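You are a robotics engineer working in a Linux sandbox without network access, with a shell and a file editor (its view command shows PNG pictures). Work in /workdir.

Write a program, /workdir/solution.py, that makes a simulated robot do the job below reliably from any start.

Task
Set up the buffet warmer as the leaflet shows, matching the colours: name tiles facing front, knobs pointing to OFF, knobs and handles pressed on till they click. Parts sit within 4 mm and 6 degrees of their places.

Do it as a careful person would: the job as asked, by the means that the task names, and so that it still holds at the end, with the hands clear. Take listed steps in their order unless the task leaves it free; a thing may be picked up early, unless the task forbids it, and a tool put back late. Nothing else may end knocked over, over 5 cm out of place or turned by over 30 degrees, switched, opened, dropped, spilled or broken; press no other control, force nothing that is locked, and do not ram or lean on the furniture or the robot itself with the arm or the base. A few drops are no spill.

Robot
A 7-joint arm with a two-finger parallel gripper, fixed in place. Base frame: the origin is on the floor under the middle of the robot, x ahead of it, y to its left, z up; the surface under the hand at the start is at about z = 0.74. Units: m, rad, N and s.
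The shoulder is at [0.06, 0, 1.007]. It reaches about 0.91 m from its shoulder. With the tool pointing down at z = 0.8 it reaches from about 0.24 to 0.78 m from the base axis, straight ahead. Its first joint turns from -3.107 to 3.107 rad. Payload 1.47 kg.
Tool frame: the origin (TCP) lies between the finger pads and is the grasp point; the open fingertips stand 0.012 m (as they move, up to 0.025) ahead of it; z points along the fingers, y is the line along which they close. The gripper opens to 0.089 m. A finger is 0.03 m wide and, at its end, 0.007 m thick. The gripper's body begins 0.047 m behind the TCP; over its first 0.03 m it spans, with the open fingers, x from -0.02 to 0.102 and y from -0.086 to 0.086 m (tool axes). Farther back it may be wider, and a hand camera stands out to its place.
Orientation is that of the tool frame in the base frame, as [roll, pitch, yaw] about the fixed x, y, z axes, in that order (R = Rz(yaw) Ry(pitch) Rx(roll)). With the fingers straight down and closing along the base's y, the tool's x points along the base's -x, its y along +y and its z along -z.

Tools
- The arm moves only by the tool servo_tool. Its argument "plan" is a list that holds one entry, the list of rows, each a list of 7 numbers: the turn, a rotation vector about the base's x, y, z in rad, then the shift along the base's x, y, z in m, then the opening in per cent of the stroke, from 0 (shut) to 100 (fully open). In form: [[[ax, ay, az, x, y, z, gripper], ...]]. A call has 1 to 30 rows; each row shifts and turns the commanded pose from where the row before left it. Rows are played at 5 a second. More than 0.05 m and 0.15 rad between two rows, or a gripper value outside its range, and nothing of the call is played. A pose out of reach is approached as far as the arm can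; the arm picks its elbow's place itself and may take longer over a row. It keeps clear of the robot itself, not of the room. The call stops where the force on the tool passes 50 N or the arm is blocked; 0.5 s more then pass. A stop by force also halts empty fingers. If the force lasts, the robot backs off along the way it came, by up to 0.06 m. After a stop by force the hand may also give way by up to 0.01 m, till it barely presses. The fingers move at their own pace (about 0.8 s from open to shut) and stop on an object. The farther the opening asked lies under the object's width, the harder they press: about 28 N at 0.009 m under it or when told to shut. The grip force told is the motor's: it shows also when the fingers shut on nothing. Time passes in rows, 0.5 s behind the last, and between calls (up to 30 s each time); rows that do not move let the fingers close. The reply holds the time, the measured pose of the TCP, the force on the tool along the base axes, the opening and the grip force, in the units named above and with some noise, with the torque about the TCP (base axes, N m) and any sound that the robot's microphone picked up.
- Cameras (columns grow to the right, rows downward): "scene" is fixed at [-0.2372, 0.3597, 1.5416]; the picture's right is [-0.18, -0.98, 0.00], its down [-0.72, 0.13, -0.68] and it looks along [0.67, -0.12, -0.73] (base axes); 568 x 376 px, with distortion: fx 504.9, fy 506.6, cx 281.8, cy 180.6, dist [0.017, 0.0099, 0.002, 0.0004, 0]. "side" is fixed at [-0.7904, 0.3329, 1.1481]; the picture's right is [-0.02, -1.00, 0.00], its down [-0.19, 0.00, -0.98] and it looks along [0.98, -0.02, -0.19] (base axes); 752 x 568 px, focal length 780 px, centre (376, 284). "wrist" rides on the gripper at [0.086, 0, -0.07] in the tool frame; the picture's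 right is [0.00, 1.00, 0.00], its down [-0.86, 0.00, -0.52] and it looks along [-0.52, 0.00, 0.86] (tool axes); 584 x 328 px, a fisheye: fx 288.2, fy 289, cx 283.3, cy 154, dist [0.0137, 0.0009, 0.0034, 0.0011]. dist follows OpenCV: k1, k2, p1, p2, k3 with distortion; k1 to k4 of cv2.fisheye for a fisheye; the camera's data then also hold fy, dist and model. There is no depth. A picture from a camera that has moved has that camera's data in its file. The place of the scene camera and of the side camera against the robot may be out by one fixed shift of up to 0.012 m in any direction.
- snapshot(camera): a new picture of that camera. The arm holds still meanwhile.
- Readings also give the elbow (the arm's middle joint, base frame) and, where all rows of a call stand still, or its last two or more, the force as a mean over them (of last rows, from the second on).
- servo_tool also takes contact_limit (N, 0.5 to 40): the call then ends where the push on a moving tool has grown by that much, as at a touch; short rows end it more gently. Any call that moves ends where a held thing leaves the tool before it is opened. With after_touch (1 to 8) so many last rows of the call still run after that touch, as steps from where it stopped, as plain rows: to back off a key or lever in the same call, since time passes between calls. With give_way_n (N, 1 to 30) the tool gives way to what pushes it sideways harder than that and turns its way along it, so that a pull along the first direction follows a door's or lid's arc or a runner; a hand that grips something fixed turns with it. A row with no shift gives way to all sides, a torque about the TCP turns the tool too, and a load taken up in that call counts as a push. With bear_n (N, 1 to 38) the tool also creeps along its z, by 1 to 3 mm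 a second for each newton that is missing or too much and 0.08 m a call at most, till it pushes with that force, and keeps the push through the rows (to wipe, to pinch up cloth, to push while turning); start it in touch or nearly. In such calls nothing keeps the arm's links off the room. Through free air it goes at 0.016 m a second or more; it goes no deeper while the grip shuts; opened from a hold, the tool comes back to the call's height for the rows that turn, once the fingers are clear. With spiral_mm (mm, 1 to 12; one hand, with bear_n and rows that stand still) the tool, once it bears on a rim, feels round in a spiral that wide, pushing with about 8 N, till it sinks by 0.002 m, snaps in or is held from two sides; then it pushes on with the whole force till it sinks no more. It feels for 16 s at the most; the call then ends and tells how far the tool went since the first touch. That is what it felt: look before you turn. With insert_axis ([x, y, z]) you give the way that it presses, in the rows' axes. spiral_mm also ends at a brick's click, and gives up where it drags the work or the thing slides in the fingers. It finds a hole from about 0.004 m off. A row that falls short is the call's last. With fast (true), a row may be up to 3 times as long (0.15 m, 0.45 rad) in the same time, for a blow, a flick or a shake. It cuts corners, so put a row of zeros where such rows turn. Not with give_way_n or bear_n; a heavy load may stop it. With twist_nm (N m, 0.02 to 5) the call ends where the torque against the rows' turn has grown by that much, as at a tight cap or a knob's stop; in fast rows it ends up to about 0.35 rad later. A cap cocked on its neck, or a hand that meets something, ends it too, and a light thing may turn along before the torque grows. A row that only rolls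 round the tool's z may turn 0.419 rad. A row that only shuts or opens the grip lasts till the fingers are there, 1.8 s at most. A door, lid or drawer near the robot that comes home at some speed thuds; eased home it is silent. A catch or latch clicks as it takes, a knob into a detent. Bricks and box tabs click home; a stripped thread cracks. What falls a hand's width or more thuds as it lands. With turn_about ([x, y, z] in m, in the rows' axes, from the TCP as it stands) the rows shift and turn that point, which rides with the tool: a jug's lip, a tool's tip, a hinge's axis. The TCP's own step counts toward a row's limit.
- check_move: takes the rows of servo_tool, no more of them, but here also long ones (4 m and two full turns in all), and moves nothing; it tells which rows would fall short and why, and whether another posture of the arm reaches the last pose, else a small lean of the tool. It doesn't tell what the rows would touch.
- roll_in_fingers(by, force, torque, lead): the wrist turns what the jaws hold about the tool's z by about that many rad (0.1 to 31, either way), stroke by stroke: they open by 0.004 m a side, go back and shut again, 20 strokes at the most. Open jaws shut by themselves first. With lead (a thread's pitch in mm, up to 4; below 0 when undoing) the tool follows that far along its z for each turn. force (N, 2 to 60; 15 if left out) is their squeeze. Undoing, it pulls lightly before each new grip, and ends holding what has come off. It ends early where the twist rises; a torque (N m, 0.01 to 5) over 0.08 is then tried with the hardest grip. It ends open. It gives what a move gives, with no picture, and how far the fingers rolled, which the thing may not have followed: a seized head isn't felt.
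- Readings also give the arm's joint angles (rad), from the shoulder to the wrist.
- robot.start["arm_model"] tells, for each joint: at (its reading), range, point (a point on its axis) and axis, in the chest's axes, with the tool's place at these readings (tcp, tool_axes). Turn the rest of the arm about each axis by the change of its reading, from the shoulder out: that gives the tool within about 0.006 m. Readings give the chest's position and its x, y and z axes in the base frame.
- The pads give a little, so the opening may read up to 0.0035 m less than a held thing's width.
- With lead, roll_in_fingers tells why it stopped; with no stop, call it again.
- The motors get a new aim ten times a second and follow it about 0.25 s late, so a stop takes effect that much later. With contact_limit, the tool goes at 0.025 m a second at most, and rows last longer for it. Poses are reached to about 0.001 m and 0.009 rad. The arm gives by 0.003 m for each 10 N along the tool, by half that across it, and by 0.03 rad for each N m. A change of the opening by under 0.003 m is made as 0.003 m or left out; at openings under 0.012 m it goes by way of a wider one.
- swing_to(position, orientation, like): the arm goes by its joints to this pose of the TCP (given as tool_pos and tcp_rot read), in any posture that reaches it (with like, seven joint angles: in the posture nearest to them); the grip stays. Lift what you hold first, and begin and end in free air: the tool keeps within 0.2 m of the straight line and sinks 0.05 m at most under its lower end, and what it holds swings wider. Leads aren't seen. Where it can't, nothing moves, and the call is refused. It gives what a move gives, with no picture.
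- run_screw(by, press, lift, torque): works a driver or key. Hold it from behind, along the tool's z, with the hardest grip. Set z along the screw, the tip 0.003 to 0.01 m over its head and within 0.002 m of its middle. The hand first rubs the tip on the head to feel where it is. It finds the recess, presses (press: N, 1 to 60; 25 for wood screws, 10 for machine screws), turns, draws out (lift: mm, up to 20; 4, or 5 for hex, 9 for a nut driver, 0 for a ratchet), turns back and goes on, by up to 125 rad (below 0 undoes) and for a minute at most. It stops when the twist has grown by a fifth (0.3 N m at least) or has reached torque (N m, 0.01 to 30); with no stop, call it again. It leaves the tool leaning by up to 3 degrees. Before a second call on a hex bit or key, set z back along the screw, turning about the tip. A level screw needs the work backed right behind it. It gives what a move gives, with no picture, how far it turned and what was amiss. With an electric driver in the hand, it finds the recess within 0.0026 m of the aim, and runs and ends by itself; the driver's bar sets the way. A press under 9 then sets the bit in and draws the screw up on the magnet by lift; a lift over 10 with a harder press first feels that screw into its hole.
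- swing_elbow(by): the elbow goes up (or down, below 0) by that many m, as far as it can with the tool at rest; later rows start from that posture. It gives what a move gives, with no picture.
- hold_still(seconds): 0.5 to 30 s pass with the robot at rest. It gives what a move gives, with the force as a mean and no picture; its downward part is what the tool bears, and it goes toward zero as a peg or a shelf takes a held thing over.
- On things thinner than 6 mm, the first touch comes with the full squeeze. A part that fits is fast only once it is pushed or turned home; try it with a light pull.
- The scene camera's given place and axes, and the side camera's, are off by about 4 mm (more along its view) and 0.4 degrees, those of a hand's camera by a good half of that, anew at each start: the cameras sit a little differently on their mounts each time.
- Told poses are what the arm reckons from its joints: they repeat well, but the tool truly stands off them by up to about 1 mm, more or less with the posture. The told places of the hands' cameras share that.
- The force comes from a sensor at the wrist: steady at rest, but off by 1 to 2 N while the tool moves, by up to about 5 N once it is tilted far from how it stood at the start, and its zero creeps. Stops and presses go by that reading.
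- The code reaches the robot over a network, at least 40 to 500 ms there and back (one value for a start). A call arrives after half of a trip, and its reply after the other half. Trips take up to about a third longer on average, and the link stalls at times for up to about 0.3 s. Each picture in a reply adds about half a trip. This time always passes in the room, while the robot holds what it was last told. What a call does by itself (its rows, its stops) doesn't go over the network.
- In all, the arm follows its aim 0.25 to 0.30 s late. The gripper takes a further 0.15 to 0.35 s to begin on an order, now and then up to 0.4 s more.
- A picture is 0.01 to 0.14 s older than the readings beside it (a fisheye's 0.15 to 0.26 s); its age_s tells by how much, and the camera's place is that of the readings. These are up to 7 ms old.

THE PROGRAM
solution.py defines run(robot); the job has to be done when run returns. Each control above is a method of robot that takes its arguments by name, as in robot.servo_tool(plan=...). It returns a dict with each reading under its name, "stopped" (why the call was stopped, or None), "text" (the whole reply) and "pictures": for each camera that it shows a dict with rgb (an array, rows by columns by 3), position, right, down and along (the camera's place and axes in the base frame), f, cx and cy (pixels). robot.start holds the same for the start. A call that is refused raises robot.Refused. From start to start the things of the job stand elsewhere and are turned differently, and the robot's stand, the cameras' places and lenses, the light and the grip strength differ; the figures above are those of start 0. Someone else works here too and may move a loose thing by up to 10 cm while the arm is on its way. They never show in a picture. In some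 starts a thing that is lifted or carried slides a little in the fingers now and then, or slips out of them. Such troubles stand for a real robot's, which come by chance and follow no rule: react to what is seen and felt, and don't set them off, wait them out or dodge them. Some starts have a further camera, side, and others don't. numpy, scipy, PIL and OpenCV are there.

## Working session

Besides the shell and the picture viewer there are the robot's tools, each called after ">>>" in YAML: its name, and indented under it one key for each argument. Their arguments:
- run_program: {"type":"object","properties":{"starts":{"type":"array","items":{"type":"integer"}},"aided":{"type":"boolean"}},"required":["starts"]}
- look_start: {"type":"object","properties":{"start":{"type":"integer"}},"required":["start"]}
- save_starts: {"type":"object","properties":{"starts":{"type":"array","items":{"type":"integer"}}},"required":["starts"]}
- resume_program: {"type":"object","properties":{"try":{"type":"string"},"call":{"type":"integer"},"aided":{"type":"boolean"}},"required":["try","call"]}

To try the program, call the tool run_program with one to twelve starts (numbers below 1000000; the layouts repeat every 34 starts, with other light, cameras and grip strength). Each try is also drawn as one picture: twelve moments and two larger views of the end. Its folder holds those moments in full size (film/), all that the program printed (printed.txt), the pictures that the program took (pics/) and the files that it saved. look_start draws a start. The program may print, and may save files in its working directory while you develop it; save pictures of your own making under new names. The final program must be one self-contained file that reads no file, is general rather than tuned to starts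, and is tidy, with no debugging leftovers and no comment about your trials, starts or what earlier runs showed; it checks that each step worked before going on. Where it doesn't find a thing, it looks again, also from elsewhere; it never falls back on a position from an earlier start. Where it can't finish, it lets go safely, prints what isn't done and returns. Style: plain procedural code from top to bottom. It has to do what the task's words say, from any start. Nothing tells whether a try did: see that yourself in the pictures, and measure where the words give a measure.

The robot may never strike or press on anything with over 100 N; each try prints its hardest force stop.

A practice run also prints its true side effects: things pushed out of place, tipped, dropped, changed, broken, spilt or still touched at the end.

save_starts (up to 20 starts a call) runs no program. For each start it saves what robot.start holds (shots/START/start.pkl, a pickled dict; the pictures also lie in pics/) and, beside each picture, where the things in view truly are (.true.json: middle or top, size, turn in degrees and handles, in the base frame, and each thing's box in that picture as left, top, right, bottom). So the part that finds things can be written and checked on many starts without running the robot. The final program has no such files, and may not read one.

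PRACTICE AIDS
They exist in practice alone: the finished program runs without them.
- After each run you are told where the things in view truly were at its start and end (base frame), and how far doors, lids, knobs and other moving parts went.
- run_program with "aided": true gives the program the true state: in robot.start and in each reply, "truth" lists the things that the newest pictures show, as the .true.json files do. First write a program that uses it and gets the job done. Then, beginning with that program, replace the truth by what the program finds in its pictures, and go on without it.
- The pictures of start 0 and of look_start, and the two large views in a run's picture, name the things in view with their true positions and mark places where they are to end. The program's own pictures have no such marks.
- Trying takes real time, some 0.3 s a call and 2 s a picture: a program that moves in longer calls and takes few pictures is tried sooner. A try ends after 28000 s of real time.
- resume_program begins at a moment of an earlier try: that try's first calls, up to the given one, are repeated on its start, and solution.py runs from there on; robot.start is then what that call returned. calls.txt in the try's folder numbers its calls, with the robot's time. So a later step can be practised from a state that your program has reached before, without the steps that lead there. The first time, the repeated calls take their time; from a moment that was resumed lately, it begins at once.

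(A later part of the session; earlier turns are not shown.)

```bash
cd /workdir; cat src/c_cam.py src/d_fit.py src/e_search.py
```

```text
# ---------------------------------------------------------------- cameras

def camera_pose(picture):
    """The camera's told pose: x to the picture's right, y down, z along the view."""
    return frame(picture["position"], picture["along"], np.array(picture["right"], float))


def ramp(x, zero, one):
    return np.clip((x - zero) / (one - zero), 0, 1)


def paint_maps(rgb, white):
    """For each of PAINTS, how well each pixel agrees with it (0 to 1). `white` is the colour of the steel top."""
    r, g, b = np.moveaxis(cv2.GaussianBlur(rgb.astype(np.float32), (0, 0), 0.8) / white + 0.03, -1, 0)
    red, blue = np.log(r / g), np.log(b / g)
    neutral = ramp(abs(red + blue), 0.35, 0.15)
    grey = ramp(red - blue, 0.4, 0.18) * neutral
    maps = (ramp(blue, -0.62, -1.0) * ramp(abs(red - 0.22), 0.35, 0.2), ramp(red + blue, 0.27, 0.55) * ramp(red, 0.2, 0.4),
            ramp(red, -0.06, -0.28) * ramp(blue, -0.05, -0.25), grey * ramp(g, 0.42, 0.62),
            np.maximum(grey * ramp(g, 0.85, 0.6), ramp(r + g + b, 0.75, 0.5)), grey,
            ramp(red - blue, 0.25, 0) * neutral * (1 - 0.5 * ramp(g, 0.6, 0.85)),
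            ramp(red - blue, 0.18, 0.4) * ramp(abs(red + blue - 0.05), 0.35, 0.2) * ramp(g, 0.9, 0.65))
    return {paint: values.astype(np.float32) for paint, values in zip(PAINTS, maps)}


def new_view(picture, on_hand):
    """A picture with its camera's data and with what the hand hides in it."""
    view = SimpleNamespace(rgb=picture["rgb"], told=camera_pose(picture), on_hand=on_hand, tool=S.tool,
                           focus=np.array([picture["f"], picture.get("fy", picture["f"])]),
                           centre=np.array([picture["cx"], picture["cy"]]), dist=picture.get("dist", np.zeros(5)),
                           fisheye=picture.get("model") == "fisheye", gap=S.gap)
    return prepared(view)


def prepared(view):
    rgb = view.rgb
    pixels = rgb.reshape(-1, 3)
    rank = np.argsort(pixels[:, 1])
    bright = pixels[rank[int(0.75 * len(rank)):int(0.95 * len(rank))]].mean(0) / 1.22
    view.white = S.white if view.on_hand and S.white is not None else bright
    view.smooth = cv2.GaussianBlur(rgb.astype(np.float32), (0, 0), 0.6) / np.float32(view.white)
    view.paint = paint_maps(rgb, view.white)
    view.fingers = solids([(view.tool, [("box", 1000 * np.array(centre), 1000 * np.array(half))
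                                        for centre, half in finger_boxes(view.gap)])])
    view.lit = np.zeros(rgb.shape[:2], np.uint8)
    view.lit[3:-3, 3:-3] = 1
    if view.fisheye:
        columns, rows = np.meshgrid(np.arange(rgb.shape[1]), np.arange(rgb.shape[0]))
        view.lit[np.hypot(columns - view.centre[0], rows - view.centre[1]) > 1.03 * view.focus[0]] = 0
    view.open = view.lit.copy()
    for T, half in zip(view.fingers.poses, view.fingers.halves):
        corners = project(view, carry(T, box_points((0, 0, 0), half + 0.001, 0.02)))
        cv2.fillConvexPoly(view.open, cv2.convexHull(corners.astype(np.int32)), 0)
    return view


def eye(view):
    """The camera's true pose, as far as it is known."""
    return view.told @ S.mount_error if view.on_hand else view.told


def project(view, points):
    """Pixels (column, row) of points."""
    T, k = eye(view), view.dist
    x, y, z = np.moveaxis((points - T[:3, 3]) @ T[:3, :3], -1, 0)
    if view.fisheye:
        radius = np.hypot(x, y) + 1e-12
        angle = np.arctan2(radius, z)
        scale = angle * np.polyval([k[3], k[2], k[1], k[0], 1], angle ** 2) / radius
        a, b = x * scale, y * scale
    else:
        x, y = x / np.maximum(z, 0.01), y / np.maximum(z, 0.01)
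        r2 = np.minimum(x * x + y * y, 4)
        scale = np.polyval([k[4], k[1], k[0], 1], r2)
        a = x * scale + 2 * k[2] * x * y + k[3] * (r2 + 2 * x * x)
        b = y * scale + 2 * k[3] * x * y + k[2] * (r2 + 2 * y * y)
    return np.stack([a, b], -1) * view.focus + view.centre


def sample(image, pixels):
    """The values of an image at a 2D array of pixels."""
    return cv2.remap(image, pixels.astype(np.float32), None, cv2.INTER_LINEAR)


def snapshot(camera="wrist"):
    return new_view(S.robot.snapshot(camera=camera)["pictures"][camera], camera == "wrist")


def look(target, distance, lean=0.0, roll=0.0, part=None):
    """Take a picture of a point from about a distance, looking down and to the back by about `lean`.

    The point shows above the middle of the picture, clear of the fingers. Little should hide the `part`.
    """
    goals, costs, outward = [], [], unit((target - S.shoulder) * [1, 1, 0])
    for more_lean in (0, 0.2, 0.4, 0.6, -0.25, -0.5, -0.8):
        sight = unit(np.tan(lean) * S.back + np.tan(more_lean) * outward - UP)
        for further in (1, 1.25, 1.65):
            camera = frame(target - further * distance * sight, sight, np.cross(S.back, UP))
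            hidden = crossed(carry(part.pose, part_points(part.kind)), camera[:3, 3], occluders(part)).mean() if part else 0
            for more_roll in (0, -0.4, 0.4, -0.9, 0.9, -1.5, 1.5, np.pi):
                goals.append(camera @ spin(roll + more_roll) @ pose(turn=(-0.18, 0, 0)) @ np.linalg.inv(S.mount))
                costs.append(3 * abs(more_lean) + 1.6 * abs(more_roll) ** 0.5 + 4 * (further - 1) + 12 * hidden)
    q, strains = postures(goals)
    costs, room, hand = strains + costs, obstacles(), hand_and_load()
    for k in np.argsort(costs):
        if strains[k] < 5 and clearance(q[k], room, hand) > 0.035:
            try:
                travel(goals[k], q[k])
                return snapshot()
            except Failed:
                continue
    raise Failed("there is no place to look from")


# ---------------------------------------------------------------- fitting shapes to pictures

def crossed(points, camera, room, grow=0.0, beyond=False):
    """Which sight lines pass through a solid between the camera and their points (or also beyond them)."""
    halves = np.maximum(room.halves + grow, 1e-6)[:, None]
    start = (camera - room.poses[:, None, :3, 3]) @ room.poses[:, :3, :3] / halves
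    along = (points - camera) @ room.poses[:, :3, :3] / halves + 1e-12
    first, last = (-np.sign(along) - start) / along, (np.sign(along) - start) / along
    rounded = np.column_stack([room.discs | room.bowls] * 2 + [room.bowls])[:, None]
    a, b = (along * along * rounded).sum(2) + 1e-12, (along * start * rounded).sum(2)
    square = b * b - a * ((start * start * rounded).sum(2) - 1)
    root = np.sqrt(np.maximum(square, 0))
    first, last = np.maximum(first.max(2), (-b - root) / a), np.minimum(last.min(2), (-b + root) / a)
    return ((first < last) & (last > 0) & (beyond | (first < 1))).any(0)


def edges(shapes, camera, spacing):
    """Points and tangents along the edges and the outlines of solids, seen from a camera in their frame."""
    points, tangents = [], []

    def line(a, b):
        count = max(int(np.linalg.norm(b - a) / spacing), 2)
        points.append(a + np.outer((np.arange(count) + 0.5) / count, b - a))
        tangents.append(np.tile(b - a, (count, 1)))

    def ellipse(middle, a, b):
        count = max(int(np.pi * (np.linalg.norm(a) + np.linalg.norm(b)) / spacing), 16)
        angles = np.arange(count) * 2 * np.pi / count
        points.append(middle + np.outer(np.cos(angles), a) + np.outer(np.sin(angles), b))
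        tangents.append(np.outer(np.cos(angles), b) - np.outer(np.sin(angles), a))

    for form, centre, half in shapes:
        centre, (x, y, z) = np.array(centre) / 1000, np.diag(half) / 1000
        levels = (centre + z, centre - z) if half[2] else (centre,)
        if form == "box":
            for a, b in ((x, y), (y, -x), (-x, -y), (-y, x)):
                for level in levels:
                    line(level + a - b, level + a + b)
                if half[2]:
                    line(centre + a + b - z, centre + a + b + z)
        elif form == "disc":
            for level in levels:
                ellipse(level, x, y)
            to_camera = camera - centre
            opening = np.arccos(min(x[0] / np.hypot(*to_camera[:2]), 1))
            for angle in (heading(to_camera) - opening, heading(to_camera) + opening) if half[2] else ():
                side = centre + x * np.cos(angle) + y * np.sin(angle)
                line(side - z, side + z)
        else:
            sizes = np.array(half) / 1000
            sight = frame((0, 0, 0), (camera - centre) / sizes, np.array([1.0, 0.1, 0.1]))
            ellipse(centre, sight[:3, 0] * sizes, sight[:3, 1] * sizes)
    return np.vstack(points), unit(np.vstack(tangents))


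def occluders(thing):
    """The solids that may hide a thing: the floor, its own rack and the other things."""
    bodies = [(other.pose, shapes_of(other)) for other in S.things if other is not thing and other.kind not in ("table", "unseen")]
    return solids([(np.eye(4), SHAPES["table"][:1]), (thing.pose, shapes_of(thing)[len(SHAPES[thing.kind]):]), *bodies])


def silhouette(thing, view, others):
    """For each paint of a thing, the visible points of its outline (own frame) and their outward directions."""
    camera = eye(view)[:3, 3]
    local = carry(np.linalg.inv(thing.pose), camera)
    body = solids([(thing.pose, SHAPES[thing.kind])])
    for paint, _, rounding, shapes in LOOKS[thing.kind]:
        shapes = [(form, centre, np.subtract(half, rounding)) for form, centre, half in shapes]
        points, tangents = edges(shapes, local, max(4 * np.linalg.norm(local) / view.focus[0], 0.002))
        across, own = unit(np.cross(tangents, points - local)), solids([(np.eye(4), shapes)])
        left, right = (crossed(points + side * across, local, own, beyond=True) for side in (3e-4, -3e-4))
        outward = (across * np.where(left, -1, 1)[:, None])[left != right]
        if not len(outward):
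            continue
        points = points[left != right] + outward * rounding / 1000
        placed = carry(thing.pose, points)
        keep = sample(view.lit, project(view, placed)[None])[0] > 0
        keep &= ~(crossed(placed, camera, view.fingers, 0.001) | crossed(placed, camera, body, -0.003)
                  | crossed(placed + 0.003 * unit(camera - placed), camera, others))
        if keep.any():
            yield thing.colour if paint == "own" else paint, points[keep], outward[keep]


def find_edges(view, paint, points, outward, reach):
    """Search the picture across an outline. Returns where its edge is, its normals, and how sure each point is."""
    pixels = project(view, points)
    tangents = unit(project(view, points + 1e-4 * np.cross(outward, unit(points - eye(view)[:3, 3]))) - pixels)
    normals = tangents[:, ::-1] * [1, -1]
    normals *= np.sign(((project(view, points + 1e-4 * outward) - pixels) * normals).sum(1))[:, None]
    steps = np.arange(-reach - 3, reach + 3.1, 0.5)
    lines = [pixels[:, None] + steps[:, None] * normals[:, None] + aside * tangents[:, None] for aside in (-1.3, 0, 1.3)]
    colour = np.mean([sample(view.smooth, line) for line in lines], 0)
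    painted = np.mean([sample(view.paint[paint], line) for line in lines], 0)
    slope = np.linalg.norm(colour[:, 8:-4] - colour[:, 4:-8] + colour[:, 7:-5] - colour[:, 5:-7], axis=2)
    inside = np.maximum(painted[:, :-12], painted[:, 2:-10])
    outside = np.minimum(painted[:, 12:], painted[:, 10:-2])
    steps, rows = steps[6:-6], np.arange(len(points))
    peak = (slope[:, 1:-1] >= slope[:, :-2]) & (slope[:, 1:-1] > slope[:, 2:])
    merit = (np.minimum(slope, 0.5) ** 0.5 * (0.1 + inside) * (1.25 - outside) * np.exp(-0.5 * (steps / reach) ** 2))
    k = np.argmax(merit[:, 1:-1] * peak, 1) + 1
    before, at, after = slope[rows, k - 1], slope[rows, k], slope[rows, k + 1]
    offset = steps[k] + np.clip(0.25 * (before - after) / np.minimum(before - 2 * at + after, -1e-6), -0.5, 0.5)
    sure = peak[rows, k - 1] * ramp(at, 0.05, 0.15) * inside[rows, k] * (1 - 0.5 * outside[rows, k])
    return pixels + offset[:, None] * normals, normals, sure


def fit(thing, views, spread, reaches=(8, 4, 2), about=None, calibrate=False):
    """Move a thing's pose till its outline lies on the edges in the views.

    `spread` is how far it may be off: shifts along and turns about the axes of the pose `about` (the base axes
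    at the thing, if left out). With `calibrate` the hand camera's mounting is corrected as well.
    Returns the share of the outline that the pictures bear out.
    """
    start, mount = thing.pose, S.mount_error
    others, about = occluders(thing), pose(start[:3, 3]) if about is None else about
    spread = np.r_[spread, np.array([0.003, 0.003, 0.006] + [0.006] * 3) * calibrate]
    free, x = np.flatnonzero(spread), np.zeros(12)

    def apply(x):
        thing.pose = about @ pose(x[:3], x[3:6]) @ np.linalg.inv(about) @ start
        S.mount_error = mount @ pose(x[6:9], x[9:])

    def misses(x):
        apply(x)
        return np.concatenate([((project(view, carry(thing.pose, points)) - pixels) * normals).sum(1)
                               for view, points, pixels, normals, _ in found])

    for reach in reaches:
        found = [(view, points, *find_edges(view, paint, carry(thing.pose, points), outward @ thing.pose[:3, :3].T, reach))
                 for view in views for paint, points, outward in silhouette(thing, view, others)]
        if sum(len(entry[1]) for entry in found) < 12:
            return 0.0
        sure, miss = np.concatenate([entry[4] for entry in found]), misses(x)
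        worth = min(25 * len(views) / len(miss), 1)  # neighbouring points err alike
        J = np.column_stack([(misses(x + 1e-5 * np.eye(12)[k]) - miss) / 1e-5 for k in free])
        step, prior = np.zeros(len(free)), 1 / spread[free] ** 2
        for width in np.array([1, 0.5, 0.25, 0.25, 0.25]) * reach:
            weights = worth * sure / (1 + ((miss + J @ step) / width) ** 2) ** 2
            step = -np.linalg.solve(J.T @ (weights[:, None] * J) + np.diag(prior), J.T @ (weights * miss) + prior * x[free])
        x[free] += step
        miss = misses(x)
    return float(np.mean(sure * np.exp(-0.5 * miss ** 2)))


def best_fit(thing, views, starts, *options):
    """Fit a thing from each of some poses on and keep the best outcome; in doubt, that from the first."""
    found = []
    for count, thing.pose in enumerate(starts):
        found.append((fit(thing, views, *options) - 0.03 * (count > 0), thing.pose))
    support, thing.pose = max(found, key=lambda entry: entry[0])
    return support


def borne_out(thing, view, directions):
    """For each of some directions, how well a picture bears out the part of a thing's outline that faces that way."""
    total, count = np.full(len(directions), 0.15), 0.5  # what does not show at all is neither borne out nor refuted
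    for paint, points, outward in silhouette(thing, view, occluders(thing)):
        points, outward = carry(thing.pose, points), outward @ thing.pose[:3, :3].T
        pixels, _, sure = find_edges(view, paint, points, outward, 3)
        weights = np.maximum(np.array(directions) @ outward.T, 0) ** 2
        total += weights @ (sure * np.exp(-((pixels - project(view, points)) ** 2).sum(1) / 12))
        count += weights.sum(1)
    return total / count


def paint_at(paint, points, views):
    """How well some points agree with a paint, in the mean over the views that show them."""
    count, total = 1e-6, 0.0
    for view in views:
        pixels = project(view, points.reshape(1, -1, 3))
        shown = sample(view.open, pixels)
        count, total = count + shown, total + shown * sample(view.paint[paint], pixels)
    return (total / count).reshape(points.shape[:-1])


def colour_of(thing, views):
    points = carry(thing.pose, part_points(thing.kind))
    return max(COLOURS, key=lambda colour: paint_at(colour, points, views).mean())


def read_pointer(knob, views):
    """Turn a knob's pose so that its y axis follows the red pointer. Returns whether the pointer was seen."""
    x, y = np.meshgrid(*[np.linspace(-0.013, 0.013, 66)] * 2)
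    top, radius = carry(knob.pose, np.stack([x, y, 0 * x + 0.0202], -1)), np.hypot(x, y)
    count, redness = 1e-6, 0.0
    for view in views:
        pixels = project(view, top)
        shown = sample(view.open, pixels) * (unit(eye(view)[:3, 3] - top[33, 33]) @ knob.pose[:3, 2]) ** 2
        red, green, blue = np.moveaxis(sample(view.smooth, pixels), -1, 0)
        count, redness = count + shown, redness + shown * (2 * red - green - blue) / (red + green + blue + 0.1)
    redness = np.where(radius < 0.0125, redness / count, 0)
    redness = np.maximum(redness - np.median(redness[radius < 0.0125]), 0)
    spots = np.column_stack([x.ravel(), y.ravel()])
    bearing = redness.ravel() ** 2 @ unit(spots)
    weights = (ramp(redness, 0.2 * redness.max(), 0.5 * redness.max()) * (radius > 0.003)).ravel()
    weights *= (spots @ unit(bearing) > 0) & (abs(spots @ unit(bearing[::-1] * [1, -1])) < 0.0045)
    if redness.max() < 0.08 or not weights.any():
        return False
    middle = np.average(spots, 0, weights)
    lengthwise = np.linalg.eigh(np.cov(spots.T, aweights=weights, bias=True))[1][:, 1]
    knob.pose = knob.pose @ spin(heading(unit(middle) + lengthwise * np.sign(lengthwise @ middle)) - np.pi / 2)
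    return True


# ---------------------------------------------------------------- searching

# The ways in which a part may rest on the table, each with the turns that look different.
STANDING, RACKED, ON_SIDE = np.eye(4), pose((0, 0, 0.012)), pose((0, 0.023, 0.0095), (np.pi / 2, 0, 0))
RESTS = {"handle": [(STANDING, (0, 3.1)), (ON_SIDE, (0, 6.2))], "knob": [(STANDING, (0, 0))],
         "crock": [(STANDING, (0, 0))], "lid": [(STANDING, (0, 0))],
         "tile": [(RACKED, (-1.57, 1.5))], "spoon": [(RACKED, (-1.57, 1.5))]}


def new_area(centre, half_sizes, views, cell=0.003):
    """A level rectangle about a pose, cut into cells, with the views in which it is searched."""
    x, y = np.meshgrid(*(np.arange(-half, half, cell) for half in half_sizes))
    return SimpleNamespace(pose=centre, cells=np.stack([x, y, 0 * x], -1), cell=cell, views=views, layers={})


def layer(area, height):
    """For each paint, how far the views agree (-1 to 1) that the area's cells have it at a height."""
    key = round(height, 3)
    if key not in area.layers:
        points = carry(area.pose, area.cells + height * UP)
        count, total = 0.3, dict.fromkeys(PAINTS, 0.0)
        for view in area.views:
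            pixels = project(view, points)
            shown = sample(view.open, pixels).astype(np.float32)
            count = count + shown
            for paint in PAINTS:
                total[paint] = total[paint] + shown * (2 * sample(view.paint[paint], pixels) - 1)
        area.layers[key] = {paint: total[paint] / count for paint in PAINTS}
    return area.layers[key]


def candidates(kind, colour, area, rest, turns):
    """Poses of a thing that rests in the area, turned by an angle within `turns`, with their scores, best first.

    A cut through the thing must show its paint just inside its outline, and not just outside.
    """
    radius = np.linalg.norm(carry(rest, look_points(kind))[:, :2], axis=1).max()
    span = np.arange(-int(radius / area.cell) - 4, int(radius / area.cell) + 5) * area.cell
    x, y = np.meshgrid(span, span)
    angles, scores = np.arange(turns[0], turns[1] + 1e-6, 1.5 * area.cell / radius), []
    for angle in angles:
        parts = []
        for paint, heights, _, shapes in LOOKS[kind]:
            tall = [(form, centre, (*half[:2], half[2] + 20 * (half[2] < 1))) for form, centre, half in shapes]
            for height in carry(rest, np.outer(heights, UP) / 1000)[:, 2]:
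                cut = np.column_stack([x.ravel(), y.ravel(), np.full(x.size, height)])
                depth = distances(cut, solids([(spin(angle) @ rest, tall)])).min(0).reshape(x.shape)
                inside = (depth < 0.4 * area.cell).astype(np.uint8)
                inner = inside - cv2.erode(inside, np.ones((3, 3)))
                outer = cv2.dilate(inside, np.ones((5, 5))) - inside
                kernel = (inner / inner.sum() - outer / outer.sum()) / 2
                parts.append(cv2.filter2D(layer(area, height)[colour if paint == "own" else paint], -1, kernel,
                                          borderType=cv2.BORDER_CONSTANT))
        scores.append(np.mean(parts, 0))
    best, which = np.max(scores, 0), np.argmax(scores, 0)
    for _ in range(40):
        row, column = np.unravel_index(best.argmax(), best.shape)
        yield area.pose @ pose(area.cells[row, column], angles[which[row, column]] * UP) @ rest, best[row, column]
        best[np.linalg.norm(area.cells - area.cells[row, column], axis=2) < 7 * area.cell] = -1


def look_points(kind):
    return np.vstack([box_points(centre, half, 1000) for *_, shapes in LOOKS[kind] for _, centre, half in shapes]) / 1000


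def overlaps(thing):
    """Whether a part would stand in something that is known to be there."""
    others = [(other.pose, SHAPES[other.kind]) for other in S.things if other is not thing and other.kind != "unseen"]
    middles = np.array([centre for _, centre, _ in SHAPES[thing.kind]]) / 1000
    points = carry(thing.pose, np.vstack([part_points(thing.kind), middles]))
    return distances(points, solids(others)).min() < -0.005 or distances(points[-len(middles):], solids(others)).min() < 0


def find_parts(kind, colour, area, count):
    """Look for up to `count` parts of a kind and colour that are not known yet; they are added to the known things."""
    found = []
    for rest, turns in RESTS[kind]:
        tried = 0
        for where, score in candidates(kind, colour, area, rest, turns):
            part = new_thing(kind, where, colour)
            part.racked = rest is RACKED
            if overlaps(part) or (colour and colour_of(part, area.views) != colour):
                continue
            found.append((score + fit(part, area.views, (0.005, 0.005, 0, 0, 0, 0.2 * (kind in LONG)), (4, 3, 2)), part))
            tried += 1
            if tried == count + 3:
                break
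    parts = []
    for merit, part in sorted(found, key=lambda entry: -entry[0]):
        part.merit = merit
        if len(parts) < count and merit > {"crock": 0.27, "handle": 0.57}.get(kind, 0.65) and not overlaps(part):
            if kind == "knob":
                read_pointer(part, area.views)
            parts.append(part)
            S.things.append(part)
    return parts


def find_fixture(kind, area, rest, turns):
    """The warmer, the table or the leaflet where it shows best in an area, and how well it shows."""
    found = []
    for (where, score), _ in zip(candidates(kind, None, area, rest, turns), range(3)):
        thing = new_thing(kind, where)
        found.append((score + fit(thing, area.views, (0.02, 0.02, 0, 0, 0, 0.05), (8, 6, 4, 2)), thing))
    return max(found, key=lambda entry: entry[0])[::-1]
```

```bash
cd /workdir; cat src/f_survey.py src/g_plan.py; cat dev/hooks.py
```

```text
# ---------------------------------------------------------------- getting to know the table

PARTS = ([("crock", colour, 1) for colour in COLOURS] + [("lid", None, 3)]
         + [(kind, colour, 1) for kind in ("spoon", "tile") for colour in COLOURS] + [("handle", None, 2), ("knob", None, 3)])


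def locate_warmer(views):
    """Find the warmer roughly, in the first pictures or else from above."""
    for attempt in range(6):
        area = pose((0.4, 0, TABLE_HEIGHT)), (0.6, 0.9)
        warmer, merit = max((find_fixture("warmer", new_area(*area, [view], 0.007), np.eye(4), (0, np.pi)) for view in views),
                            key=lambda entry: entry[1])
        if merit > 0.85:
            return warmer
        S.back = spin((0.8, 0, -0.8, 0.4, -0.4, 1.2)[attempt])[:3, 0]
        views = [look(0.4 * S.back + TABLE_HEIGHT * UP, 0.45, lean=0.3), snapshot("scene")]
    raise Failed("the warmer was not found")


def survey(shift=0.0):
    """Pictures of the whole table from above."""
    spots = [(-0.36, -0.02, 0.15), (-0.1, -0.02, 0.15), (0.2, -0.02, 0.2), (0.48, -0.05, 0.45),
             (0.42, -0.2, 0.1), (0.18, -0.22, 0.3), (0.03, -0.22, -0.25), (-0.12, -0.22, 0.3), (-0.33, -0.2, 0)]
    return [look(carry(S.frame, np.array([x + shift, y, 0])), 0.43, lean) for x, y, lean in spots]


def learn_scene(views):
    """Find the warmer, the table and the leaflet, and calibrate the hand camera. Returns the survey's pictures."""
    unseen = new_thing("unseen", pose((0, 0, TABLE_HEIGHT + 0.1)))
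    S.things = [unseen]
    S.warmer = warmer = locate_warmer(views)
    S.frame = warmer.pose @ spin(np.pi * (warmer.pose[:2, 1] @ warmer.pose[:2, 3] < 0))
    S.back = S.frame[:3, 1]
    S.table_top = new_thing("table", S.frame @ pose((0, -0.15, 0)))
    S.things += [warmer, S.table_top]
    views = survey()
    fit(warmer, views, (0.02, 0.02, 0, 0, 0, 0.1), (16, 8, 4))
    fit(warmer, views, (0.005, 0.005, 0, 0, 0, 0.02), (6, 3, 2), calibrate=True)
    table, merit = find_fixture("table", new_area(S.frame @ pose((0.2, -0.1, 0)), (0.85, 0.42), views, 0.006), np.eye(4), (-0.25, 0.25))
    S.table_top.pose = table.pose
    S.back = table.pose[:3, 1]
    S.leaflet, merit = find_fixture("leaflet", new_area(table.pose @ pose((0, -0.04, 0)), (0.65, 0.19), views, 0.006),
                                    pose(turn=(-0.52, 0, 0)), (-0.2, 0.2))
    S.things.append(S.leaflet)
    unseen.pose = pose((0, 0, TABLE_HEIGHT))
    views += [look(warmer.pose[:3, 3] + 0.076 * UP, 0.3, 0.25, roll) for roll in (1.3, -1.3)]
    if fit(warmer, views, (0.005, 0.005, 0, 0, 0, 0.02), (4, 2, 2), calibrate=True) < 0.5:
        raise Failed("the warmer does not show clearly")
    panel = np.array([(x, y, 0.032) for x in np.linspace(-0.2, 0.2, 21) for y in (-0.11, -0.12)])
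    warmer.pose = max((warmer.pose, warmer.pose @ spin(np.pi)), key=lambda T: paint_at("dark", carry(T, panel), views).mean())
    return views


def find_missing(area):
    """Search an area for all parts that are not known. Returns whether all are known now."""
    complete = True
    for kind, colour, count in PARTS:
        count -= len(parts_of(kind, colour))
        if count and len(find_parts(kind, colour, area, count)) < count:
            complete = False
    return complete


def learn_parts(views):
    """Find all loose parts; where some are missing, look again from elsewhere."""
    for shift in (0.09, -0.07, None):
        if find_missing(new_area(S.table_top.pose, (0.63, 0.25), views)) or shift is None:
            break
        views = survey(shift)
    S.things = [thing for thing in S.things if thing.kind != "unseen"]


def search_again():
    """Look for a lost part: around where it last was, then all over the table."""
    spot, S.lost_at = np.r_[S.lost_at[:2], TABLE_HEIGHT], None
    S.things.append(new_thing("unseen", pose((0, 0, TABLE_HEIGHT))))
    views = [look(spot + aside * S.frame[:3, 0], 0.33, lean) for aside, lean in ((0, 0.1), (-0.07, 0.4), (0.07, -0.2))]
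    warmer_top = S.warmer.pose @ pose((0, 0, 0.076))
    found = (find_missing(new_area(frame(spot, UP, S.table_top.pose[:3, 0]), (0.2, 0.2), views))
             or find_missing(new_area(warmer_top, (0.215, 0.062), views)))
    learn_parts(views if found else survey())


def check_warmer():
    """Measure the warmer again, in case it has been shifted; what sits on it goes with it."""
    known = S.warmer.pose
    views = [look(carry(known, np.array([x, 0, 0.076])), 0.33, 0.2) for x in (-0.1, 0.1)]
    if fit(S.warmer, views, (0.01, 0.01, 0, 0, 0, 0.04), (12, 6, 3, 2)) < 0.45:
        found, _ = find_fixture("warmer", new_area(known, (0.35, 0.22), views, 0.006), np.eye(4), (-0.5, 0.5))
        if best_fit(S.warmer, views, (known, found.pose), (0.005, 0.005, 0, 0, 0, 0.02), (6, 3, 2)) < 0.3:
            S.warmer.pose = known
    for part in S.things:
        if part.place is not None:
            part.pose = S.warmer.pose @ np.linalg.inv(known) @ part.pose


def parts_of(kind, colour):
    return [thing for thing in S.things if (thing.kind, thing.colour) == (kind, colour)]


def begin(robot):
    S.robot, S.opening, S.white, S.mount_error = robot, 100, None, np.eye(4)
    S.things, S.held, S.lost_at, S.clicked = [], None, None, False
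    note(robot.start)
    load_arm(robot.start)
    pictures = robot.start["pictures"]
    S.mount = np.linalg.inv(S.tool) @ camera_pose(pictures["wrist"])
    views = [new_view(pictures["wrist"], True), new_view(pictures["scene"], False)]
    S.white = views[0].white
    return views


# ---------------------------------------------------------------- choosing a grip

def grip(point, closing, tilts, depth, width, lean=0, cost=0, rest=STANDING, loose=0):
    """Ways to hold a part: aiming at a point of it, closing along some headings, with the hand tilted by some angles.

    The fingers' lowest corner is `depth` past the point, and the pads are `lean` off the upright. In mm and degrees.
    `loose` is how far the part may roll between the pads.
    """
    aim = pose(np.array(point) / 1000, np.radians(closing[0]) * UP) @ pose(turn=(0, np.radians(lean), 0))
    poses = [aim @ spin(np.radians(way - closing[0] - 90)) @ pose(turn=(0, np.pi + tilt, 0))
             @ pose((0, 0, (depth - 15.5 * abs(np.sin(tilt))) / np.cos(tilt) / 1000 - fingertip(width / 1000)))
             for way in closing for tilt in np.radians(tilts)]
    return [SimpleNamespace(tool=np.linalg.inv(rest) @ tool, width=width / 1000, cost=cost + 2 * (1 + tool[2, 2]),
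                            loose=np.radians(loose)) for tool in poses]


AROUND = range(0, 360, 15)
GRIPS = {
    "handle": [hold for x in (0, -15, 15) for hold in grip((x, 0, 40), (90, 270), range(-50, 51, 10), 19.5, 17.5, cost=abs(x) / 10)]
              + grip((0, 0, 40), (90, 270), range(-30, 31, 15), 19.5, 23.3, lean=30, cost=2, loose=3)
              + grip((0, 0, 40), (90, 270), range(-30, 31, 10), 13, 24, lean=50, cost=2, loose=3),
    "knob": grip((0, 0, 23), AROUND, range(-30, 31, 10), 19, 30) + grip((0, 0, 23), AROUND, (-15, 0, 15), 16, 30, cost=1),
    "crock": grip((43.6, 0, 70), (0, 180), range(-45, 46, 15), 15, 7, lean=4),
    "lid": grip((0, 0, 45), (0,), range(-50, 51, 10), 23, 29),
    "tile": [hold for x in (0, -10, 10) for depth in (15, 8)
             for hold in grip((x, 0, 37), (90, 270), range(-40, 41, 10), depth, 6, cost=abs(x) / 25 + (15 - depth) / 8)]
            + grip((0, 0, 42), (0, 180), range(-50, 51, 10), 21, 44, cost=2),
    "spoon": grip((0, 0, 104), (0, 180), range(-60, 61, 10), 22, 34),
}
BAR_GRIPS = grip((0, -17, 9.5), (90, 270), range(-30, 31, 10), 6.5, 16, rest=ON_SIDE)  # for a handle on its side
# The turns that leave a part the same, and how far it is lifted to come free of its seat.
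SAME = {"handle": (0, 180), "knob": (0,), "crock": AROUND, "lid": AROUND, "tile": (0,), "spoon": (0,)}
LIFTS = {"handle": 0.022, "knob": 0.024, "crock": 0.062, "lid": 0.026, "tile": 0.026, "spoon": 0.05}
BACK_OFF = pose((0, 0, -0.07))
PLAY_TO_TAKE, PLAY_TO_LET_GO, HOVER = 0.012, 0.0055, 0.015


def same_poses(kind, where):
    return [where @ spin(turn) for turn in np.radians(SAME[kind])]


def station(goal, q, lift, room, hand):
    """A tool pose with the postures back along the fingers and above it, or None if a way to them is not clear."""
    ways = follow(q, goal @ BACK_OFF), follow(q, shifted(goal, lift * UP))
    if any(way is None or clearance(way, room, hand, trust=2.5) < 0.001 for way in ways):
        return None
    return SimpleNamespace(tool=goal, back=ways[0][-1], above=ways[1][-1])


def plan_stops(part, grips, stops):
    """The grip that serves best at all stops, and a station for each; None if there is no such grip.

    A stop is a choice of poses for the part, the play that the fingers need, and a height that must be free above.
    The cost comes from the arm's strain and from the room around the hand.
    """
    room, weighed = obstacles(part), set()
    goals = [np.array([[T @ hold.tool for T in places] for hold in grips]) for places, _, _ in stops]
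    q, costs = zip(*((q.reshape(len(grips), -1, 7), costs.reshape(len(grips), -1))
                     for q, costs in (postures(each.reshape(-1, 4, 4)) for each in goals)))
    while True:
        total = sum(each.min(1) for each in costs) + [hold.cost for hold in grips]
        best = total.argmin()
        if not np.isfinite(total[best]):
            return None
        picks = [(n, best, each[best].argmin()) for n, each in enumerate(costs)]
        hands = [hand_points(grips[best].width + play) for _, play, _ in stops]
        if not weighed.issuperset(picks):
            for n, _, k in set(picks) - weighed:
                free = clearance(q[n][best, k], room, hands[n], trust=2.5)
                costs[n][best, k] += 4 * ramp(free, 0.016, 0) ** 2 if free > 0.001 else np.inf
            weighed.update(picks)
            continue
        stations = [station(goals[n][best, k], q[n][best, k], stops[n][2], room, hands[n]) for n, _, k in picks]
        if all(stations):
            return SimpleNamespace(part=part, grip=grips[best], stations=stations, cost=total[best])
        for n, _, k in picks:
            costs[n][best, k] += 0 if stations[n] else np.inf


def plan_move(part, grips, targets, start=None):
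    """How best to take a part where it is (or at another start) and to set it down at one of the targets, or None."""
    starts, lift = same_poses(part.kind, part.pose if start is None else start), LIFTS[part.kind]
    return plan_stops(part, grips, [(starts, PLAY_TO_TAKE, lift), (targets, PLAY_TO_LET_GO, lift + HOVER)])


import pickle,re,os
np.set_printoptions(precision=1,suppress=True,linewidth=190)
_LOG=open('log.txt','w',buffering=1); _N=[0]; _V=[]
def log(*a): print(*a,file=_LOG)
_print=print
def print(*a,**k):
    if 'file' not in k: _print(*a,file=_LOG)
    _print(*a,**k)
def rel(T,F=None):
    X=np.linalg.inv(S.warmer.pose if F is None else F)@T
    return '%s r%s'%(X[:3,3]*1e3,np.degrees(Rotation.from_matrix(X[:3,:3]).as_rotvec()))
_play=play
def play(rows,**o):
    a=S.tool; r=_play(rows,**o); _N[0]+=1
    if o and o.get('contact_limit') not in (2.5,3,6,9) and o.get('bear_n') not in(2,) or r['stopped'] and o.get('contact_limit') not in(2.5,3) or 'heard' in r['text'] or len(rows)==2 and S.opening==0 and not np.any(rows):
        extra=[l for l in r['text'].split('\n') if not re.match(r'(time_s|tool_pos|tcp_rot|force:|moment|finger_gap|grip_force|joint angles|elbow|chest|joints allow|mean force|stopped in|truth)',l)]
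        log('    t%.0f play'%r['time_s'],o,'asked',np.sum(rows,0)[3:]*1e3,'went',(S.tool[:3,3]-a[:3,3])*1e3,'F',S.force,'gap %.1f'%(S.gap*1e3),'|',(r['stopped'] or '')[:60],' '.join(extra)[:260])
    return r
_fit=fit; _QUIET=False; _LAST=[]
def fit(thing,views,*a,**k):
    P=thing.pose; s=_fit(thing,views,*a,**k)
    if _QUIET: _LAST.append(s); return s
    if len(views)<3 and getattr(S,'leaflet',None) is not None:
        F=S.tool if thing is S.held else S.warmer.pose; d,t=difference(P,thing.pose)
        log('    v%d fit %s %.2f'%(len(_V)-1,thing.kind,s),'d',d@F[:3,:3]*1e3,'t',np.degrees(t@F[:3,:3]),'in hand' if thing is S.held else rel(thing.pose))
        if _V: _V[-1].fits.append((thing.kind,thing.colour,P,thing.pose))
    return s
_snapshot=snapshot
def snapshot(camera='wrist'):
    v=_snapshot(camera)
    c=SimpleNamespace(**{k:x for k,x in vars(v).items() if k not in('smooth','paint','lit','open','fingers')})
    c.things=[SimpleNamespace(**vars(t),is_held=t is S.held) for t in S.things]; c.mount_error=S.mount_error; c.fits=[]; c.held=None if S.held is None else (S.held.kind,S.in_hand); _V.append(c)
    return v
def save_views(): pickle.dump((_V,S.mount),open('views.pkl','wb'))
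STOP_EARLY=True
class _Robot:
    def __init__(s,r): s.r=r
    def __getattr__(s,k): return getattr(s.r,k)
    def swing_to(s,**k):
        a=S.joints; q=np.array(k['like'])
        try: r=s.r.swing_to(**k)
        except s.r.Refused as e: log('    swing refused',a,q,np.array(k['position'])*1e3,str(e)[:200]); raise
        if abs(np.array(r['joint angles'])-q).max()>.3: log('    swing ended in',np.array(r['joint angles']),'wanted',q)
        return r
_note=note; _TRUE={}
def note(r):
    S.reply=r; _note(r)
    for t in r.get('truth') or []:
        L=_TRUE.setdefault(t['name'],[]); c=np.array(t['centre'])
        if np.linalg.norm(c-S.tool[:3,3])<.11 and S.gap<.05 and S.opening==0: continue
        if not any(np.linalg.norm(c-x)<.004 for x in L):
            if r['time_s']>70 or L and not any(k in t['name'] for k in('knob','lid')): log('    t%.0f NEWPOS'%r['time_s'],t['name'],c*1e3,'tilt',t['tilt'],'yaw',t['yaw'],'tool',S.tool[:3,3]*1e3,'was',[x*1e3 for x in L[-3:] if np.linalg.norm(c-x)<.15])
            L.append(c)
    return r
def true_of(part,r=None):
    T=(r or S.reply).get('truth') or []
    T=[t for t in T if part.kind==t['name'].split()[-1] and (part.colour is None or part.colour in t['name'])]
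    if not T: return None
    mid=carry(part.pose,np.array([0,-.0225*(part.kind=='warmer'),dict(knob=10,crock=38,lid=23.5,tile=22,spoon=64,warmer=43)[part.kind]/1e3]))
    t=min(T,key=lambda t:np.linalg.norm(t['centre']-mid))
    return t,np.array(t['centre'])-mid,(t['yaw']-np.degrees(heading(part.pose[:,0]))+180)%360-180
def versus(part,tag,F):
    x=true_of(part)
    if x: log('      TRUE %s-est'%tag,x[1]@F[:3,:3]*1e3,'yaw %.1f tilt'%x[2],x[0]['tilt'])
_mih=measure_in_hand
def measure_in_hand(view):
    r=_mih(view); log('      slid',(S.in_hand[:3,3]-S.as_gripped[:3,3])*1e3); play([np.zeros(6)]) if 'truth' in S.reply else 0; versus(S.held,'in hand',S.tool); return r
_take=take
def take(plan,view):
    p=plan.part; log('t%.0f TAKE'%S.reply['time_s'],p.kind,p.colour,'cost %.1f'%plan.cost,'w%.0f'%(plan.grip.width*1e3),'grip z',plan.grip.tool[:3,2],'x',plan.grip.tool[:3,0],'at',rel(p.pose),plan.stations[0].back); return _take(plan,view)
_put=put
def put(place):
    p=S.held
    try: _put(place)
    finally:
        if S.held is None and 'truth' in S.reply:
            play([np.zeros(6)]); X=p.pose; p.pose=S.warmer.pose@place; versus(p,'placed',S.warmer.pose); p.pose=X
_td=touch_down
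def touch_down(goal):
    _td(goal); W=S.warmer.pose[:3,:3]; X=np.linalg.inv(S.warmer.pose)@S.tool@S.in_hand
    log('      above %.1f'%((S.tool[2,3]-goal[2,3])*1e3),'at',X[:2,3]*1e3,'%.1f'%np.degrees(heading(X[:,0])),'F',S.force@W,'off',(difference(goal,S.tool)[0]@W)[:2]*1e3,'gap %.1f'%(S.gap*1e3))
_lp=learn_parts
def learn_parts(views):
    _lp(views); log('t%.0f known'%S.reply['time_s'],' '.join('%s:%.2f'%(t.kind,getattr(t,'merit',0)) for t in S.things),'mount',rel(S.mount_error,np.eye(4)))
_bf=best_fit
def best_fit(thing,views,starts,*o):
    global _QUIET
    if _QUIET or len(starts)==1: return _bf(thing,views,starts,*o)
    _QUIET=True; s=_bf(thing,views,starts,*o); _QUIET=False; d,t=difference(starts[0],thing.pose); F=S.warmer.pose
    log('    v%d fit %s %.2f'%(len(_V)-1,thing.kind,s),'d',d@F[:3,:3]*1e3,'t',np.degrees(t@F[:3,:3]),rel(thing.pose),np.array(_LAST)*100); _LAST.clear()
    _V[-1].fits.append((thing.kind,thing.colour,starts[0],thing.pose)); return s
_shows=shows
def shows(part,view):
    r=_shows(part,view); log('      shows %.2f'%r); return r
_sits=sits
def sits(part,seat,views):
    global _QUIET
    _QUIET=True; r=_sits(part,seat,views); _QUIET=False; X=part.pose; s=max(_LAST); _LAST.clear(); _V[-1].fits.append((part.kind,part.colour,seat,X))
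    m=middle(part); part.pose=seat; w=middle(part); part.pose=X
    log('    v%d SITS'%(len(_V)-1),part.kind,part.colour,r,'%.2f'%s,(m-w)@S.warmer.pose[:3,:3]*1e3,np.degrees(difference(seat,X)[1])@S.warmer.pose[:3,:3])
    return r
_rp=read_pointer
def read_pointer(k,views):
    P=k.pose; r=_rp(k,views)
    if k.pose[2,3]>.76: log('      pointer',r,'%.1f'%np.degrees(difference(P,k.pose)[1][2]))
    return r
_insp=inspect
def inspect():
    _insp(); V=[prepared(SimpleNamespace(**vars(v))) for v in _V[-4:]]
    for t in S.things:
        if t.place is not None and t.kind=='handle': sits(t,S.warmer.pose@t.place,V)
_run=run
def run(robot):
    try: _run(_Robot(robot))
    finally: save_views()
def restore(robot,run,k):
    """state of the program at view k of a run"""
    V,mount=pickle.load(open('/workdir/runs/%s/views.pkl'%run,'rb')); v=V[k]
    st=pickle.load(open('/workdir/shots/%d/start.pkl'%(int(run.split('start')[1])%34),'rb'))
    S.robot=_Robot(robot); S.clicked=False; S.held=None; S.lost_at=None; load_arm(robot.start if 'arm_model' in robot.start else st)
    S.mount,S.mount_error,S.white,S.things=mount,v.mount_error,v.white,v.things
    S.opening=0 if v.held else 100*min(v.gap/STROKE,1)
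    for t in S.things:
        if t.kind=='warmer': S.warmer=t
        if t.kind=='table': S.table_top=t; S.back=t.pose[:3,1]
        if t.kind=='leaflet': S.leaflet=t
        if t.is_held: S.held=t
        del t.is_held
    S.frame=S.warmer.pose@spin(np.pi*(S.warmer.pose[:2,1]@S.warmer.pose[:2,3]<0))
    if v.held:
        S.in_hand=S.as_gripped=v.held[1]; S.grip=SimpleNamespace(tool=np.linalg.inv(S.in_hand),width=v.gap,cost=0,loose=0); S.gripped_gap=v.gap; S.taken_from=None; S.from_rack=False
    r=_note(S.robot.servo_tool(plan=[[[0.]*6+[S.opening]]])); S.reply=r
    return v
```

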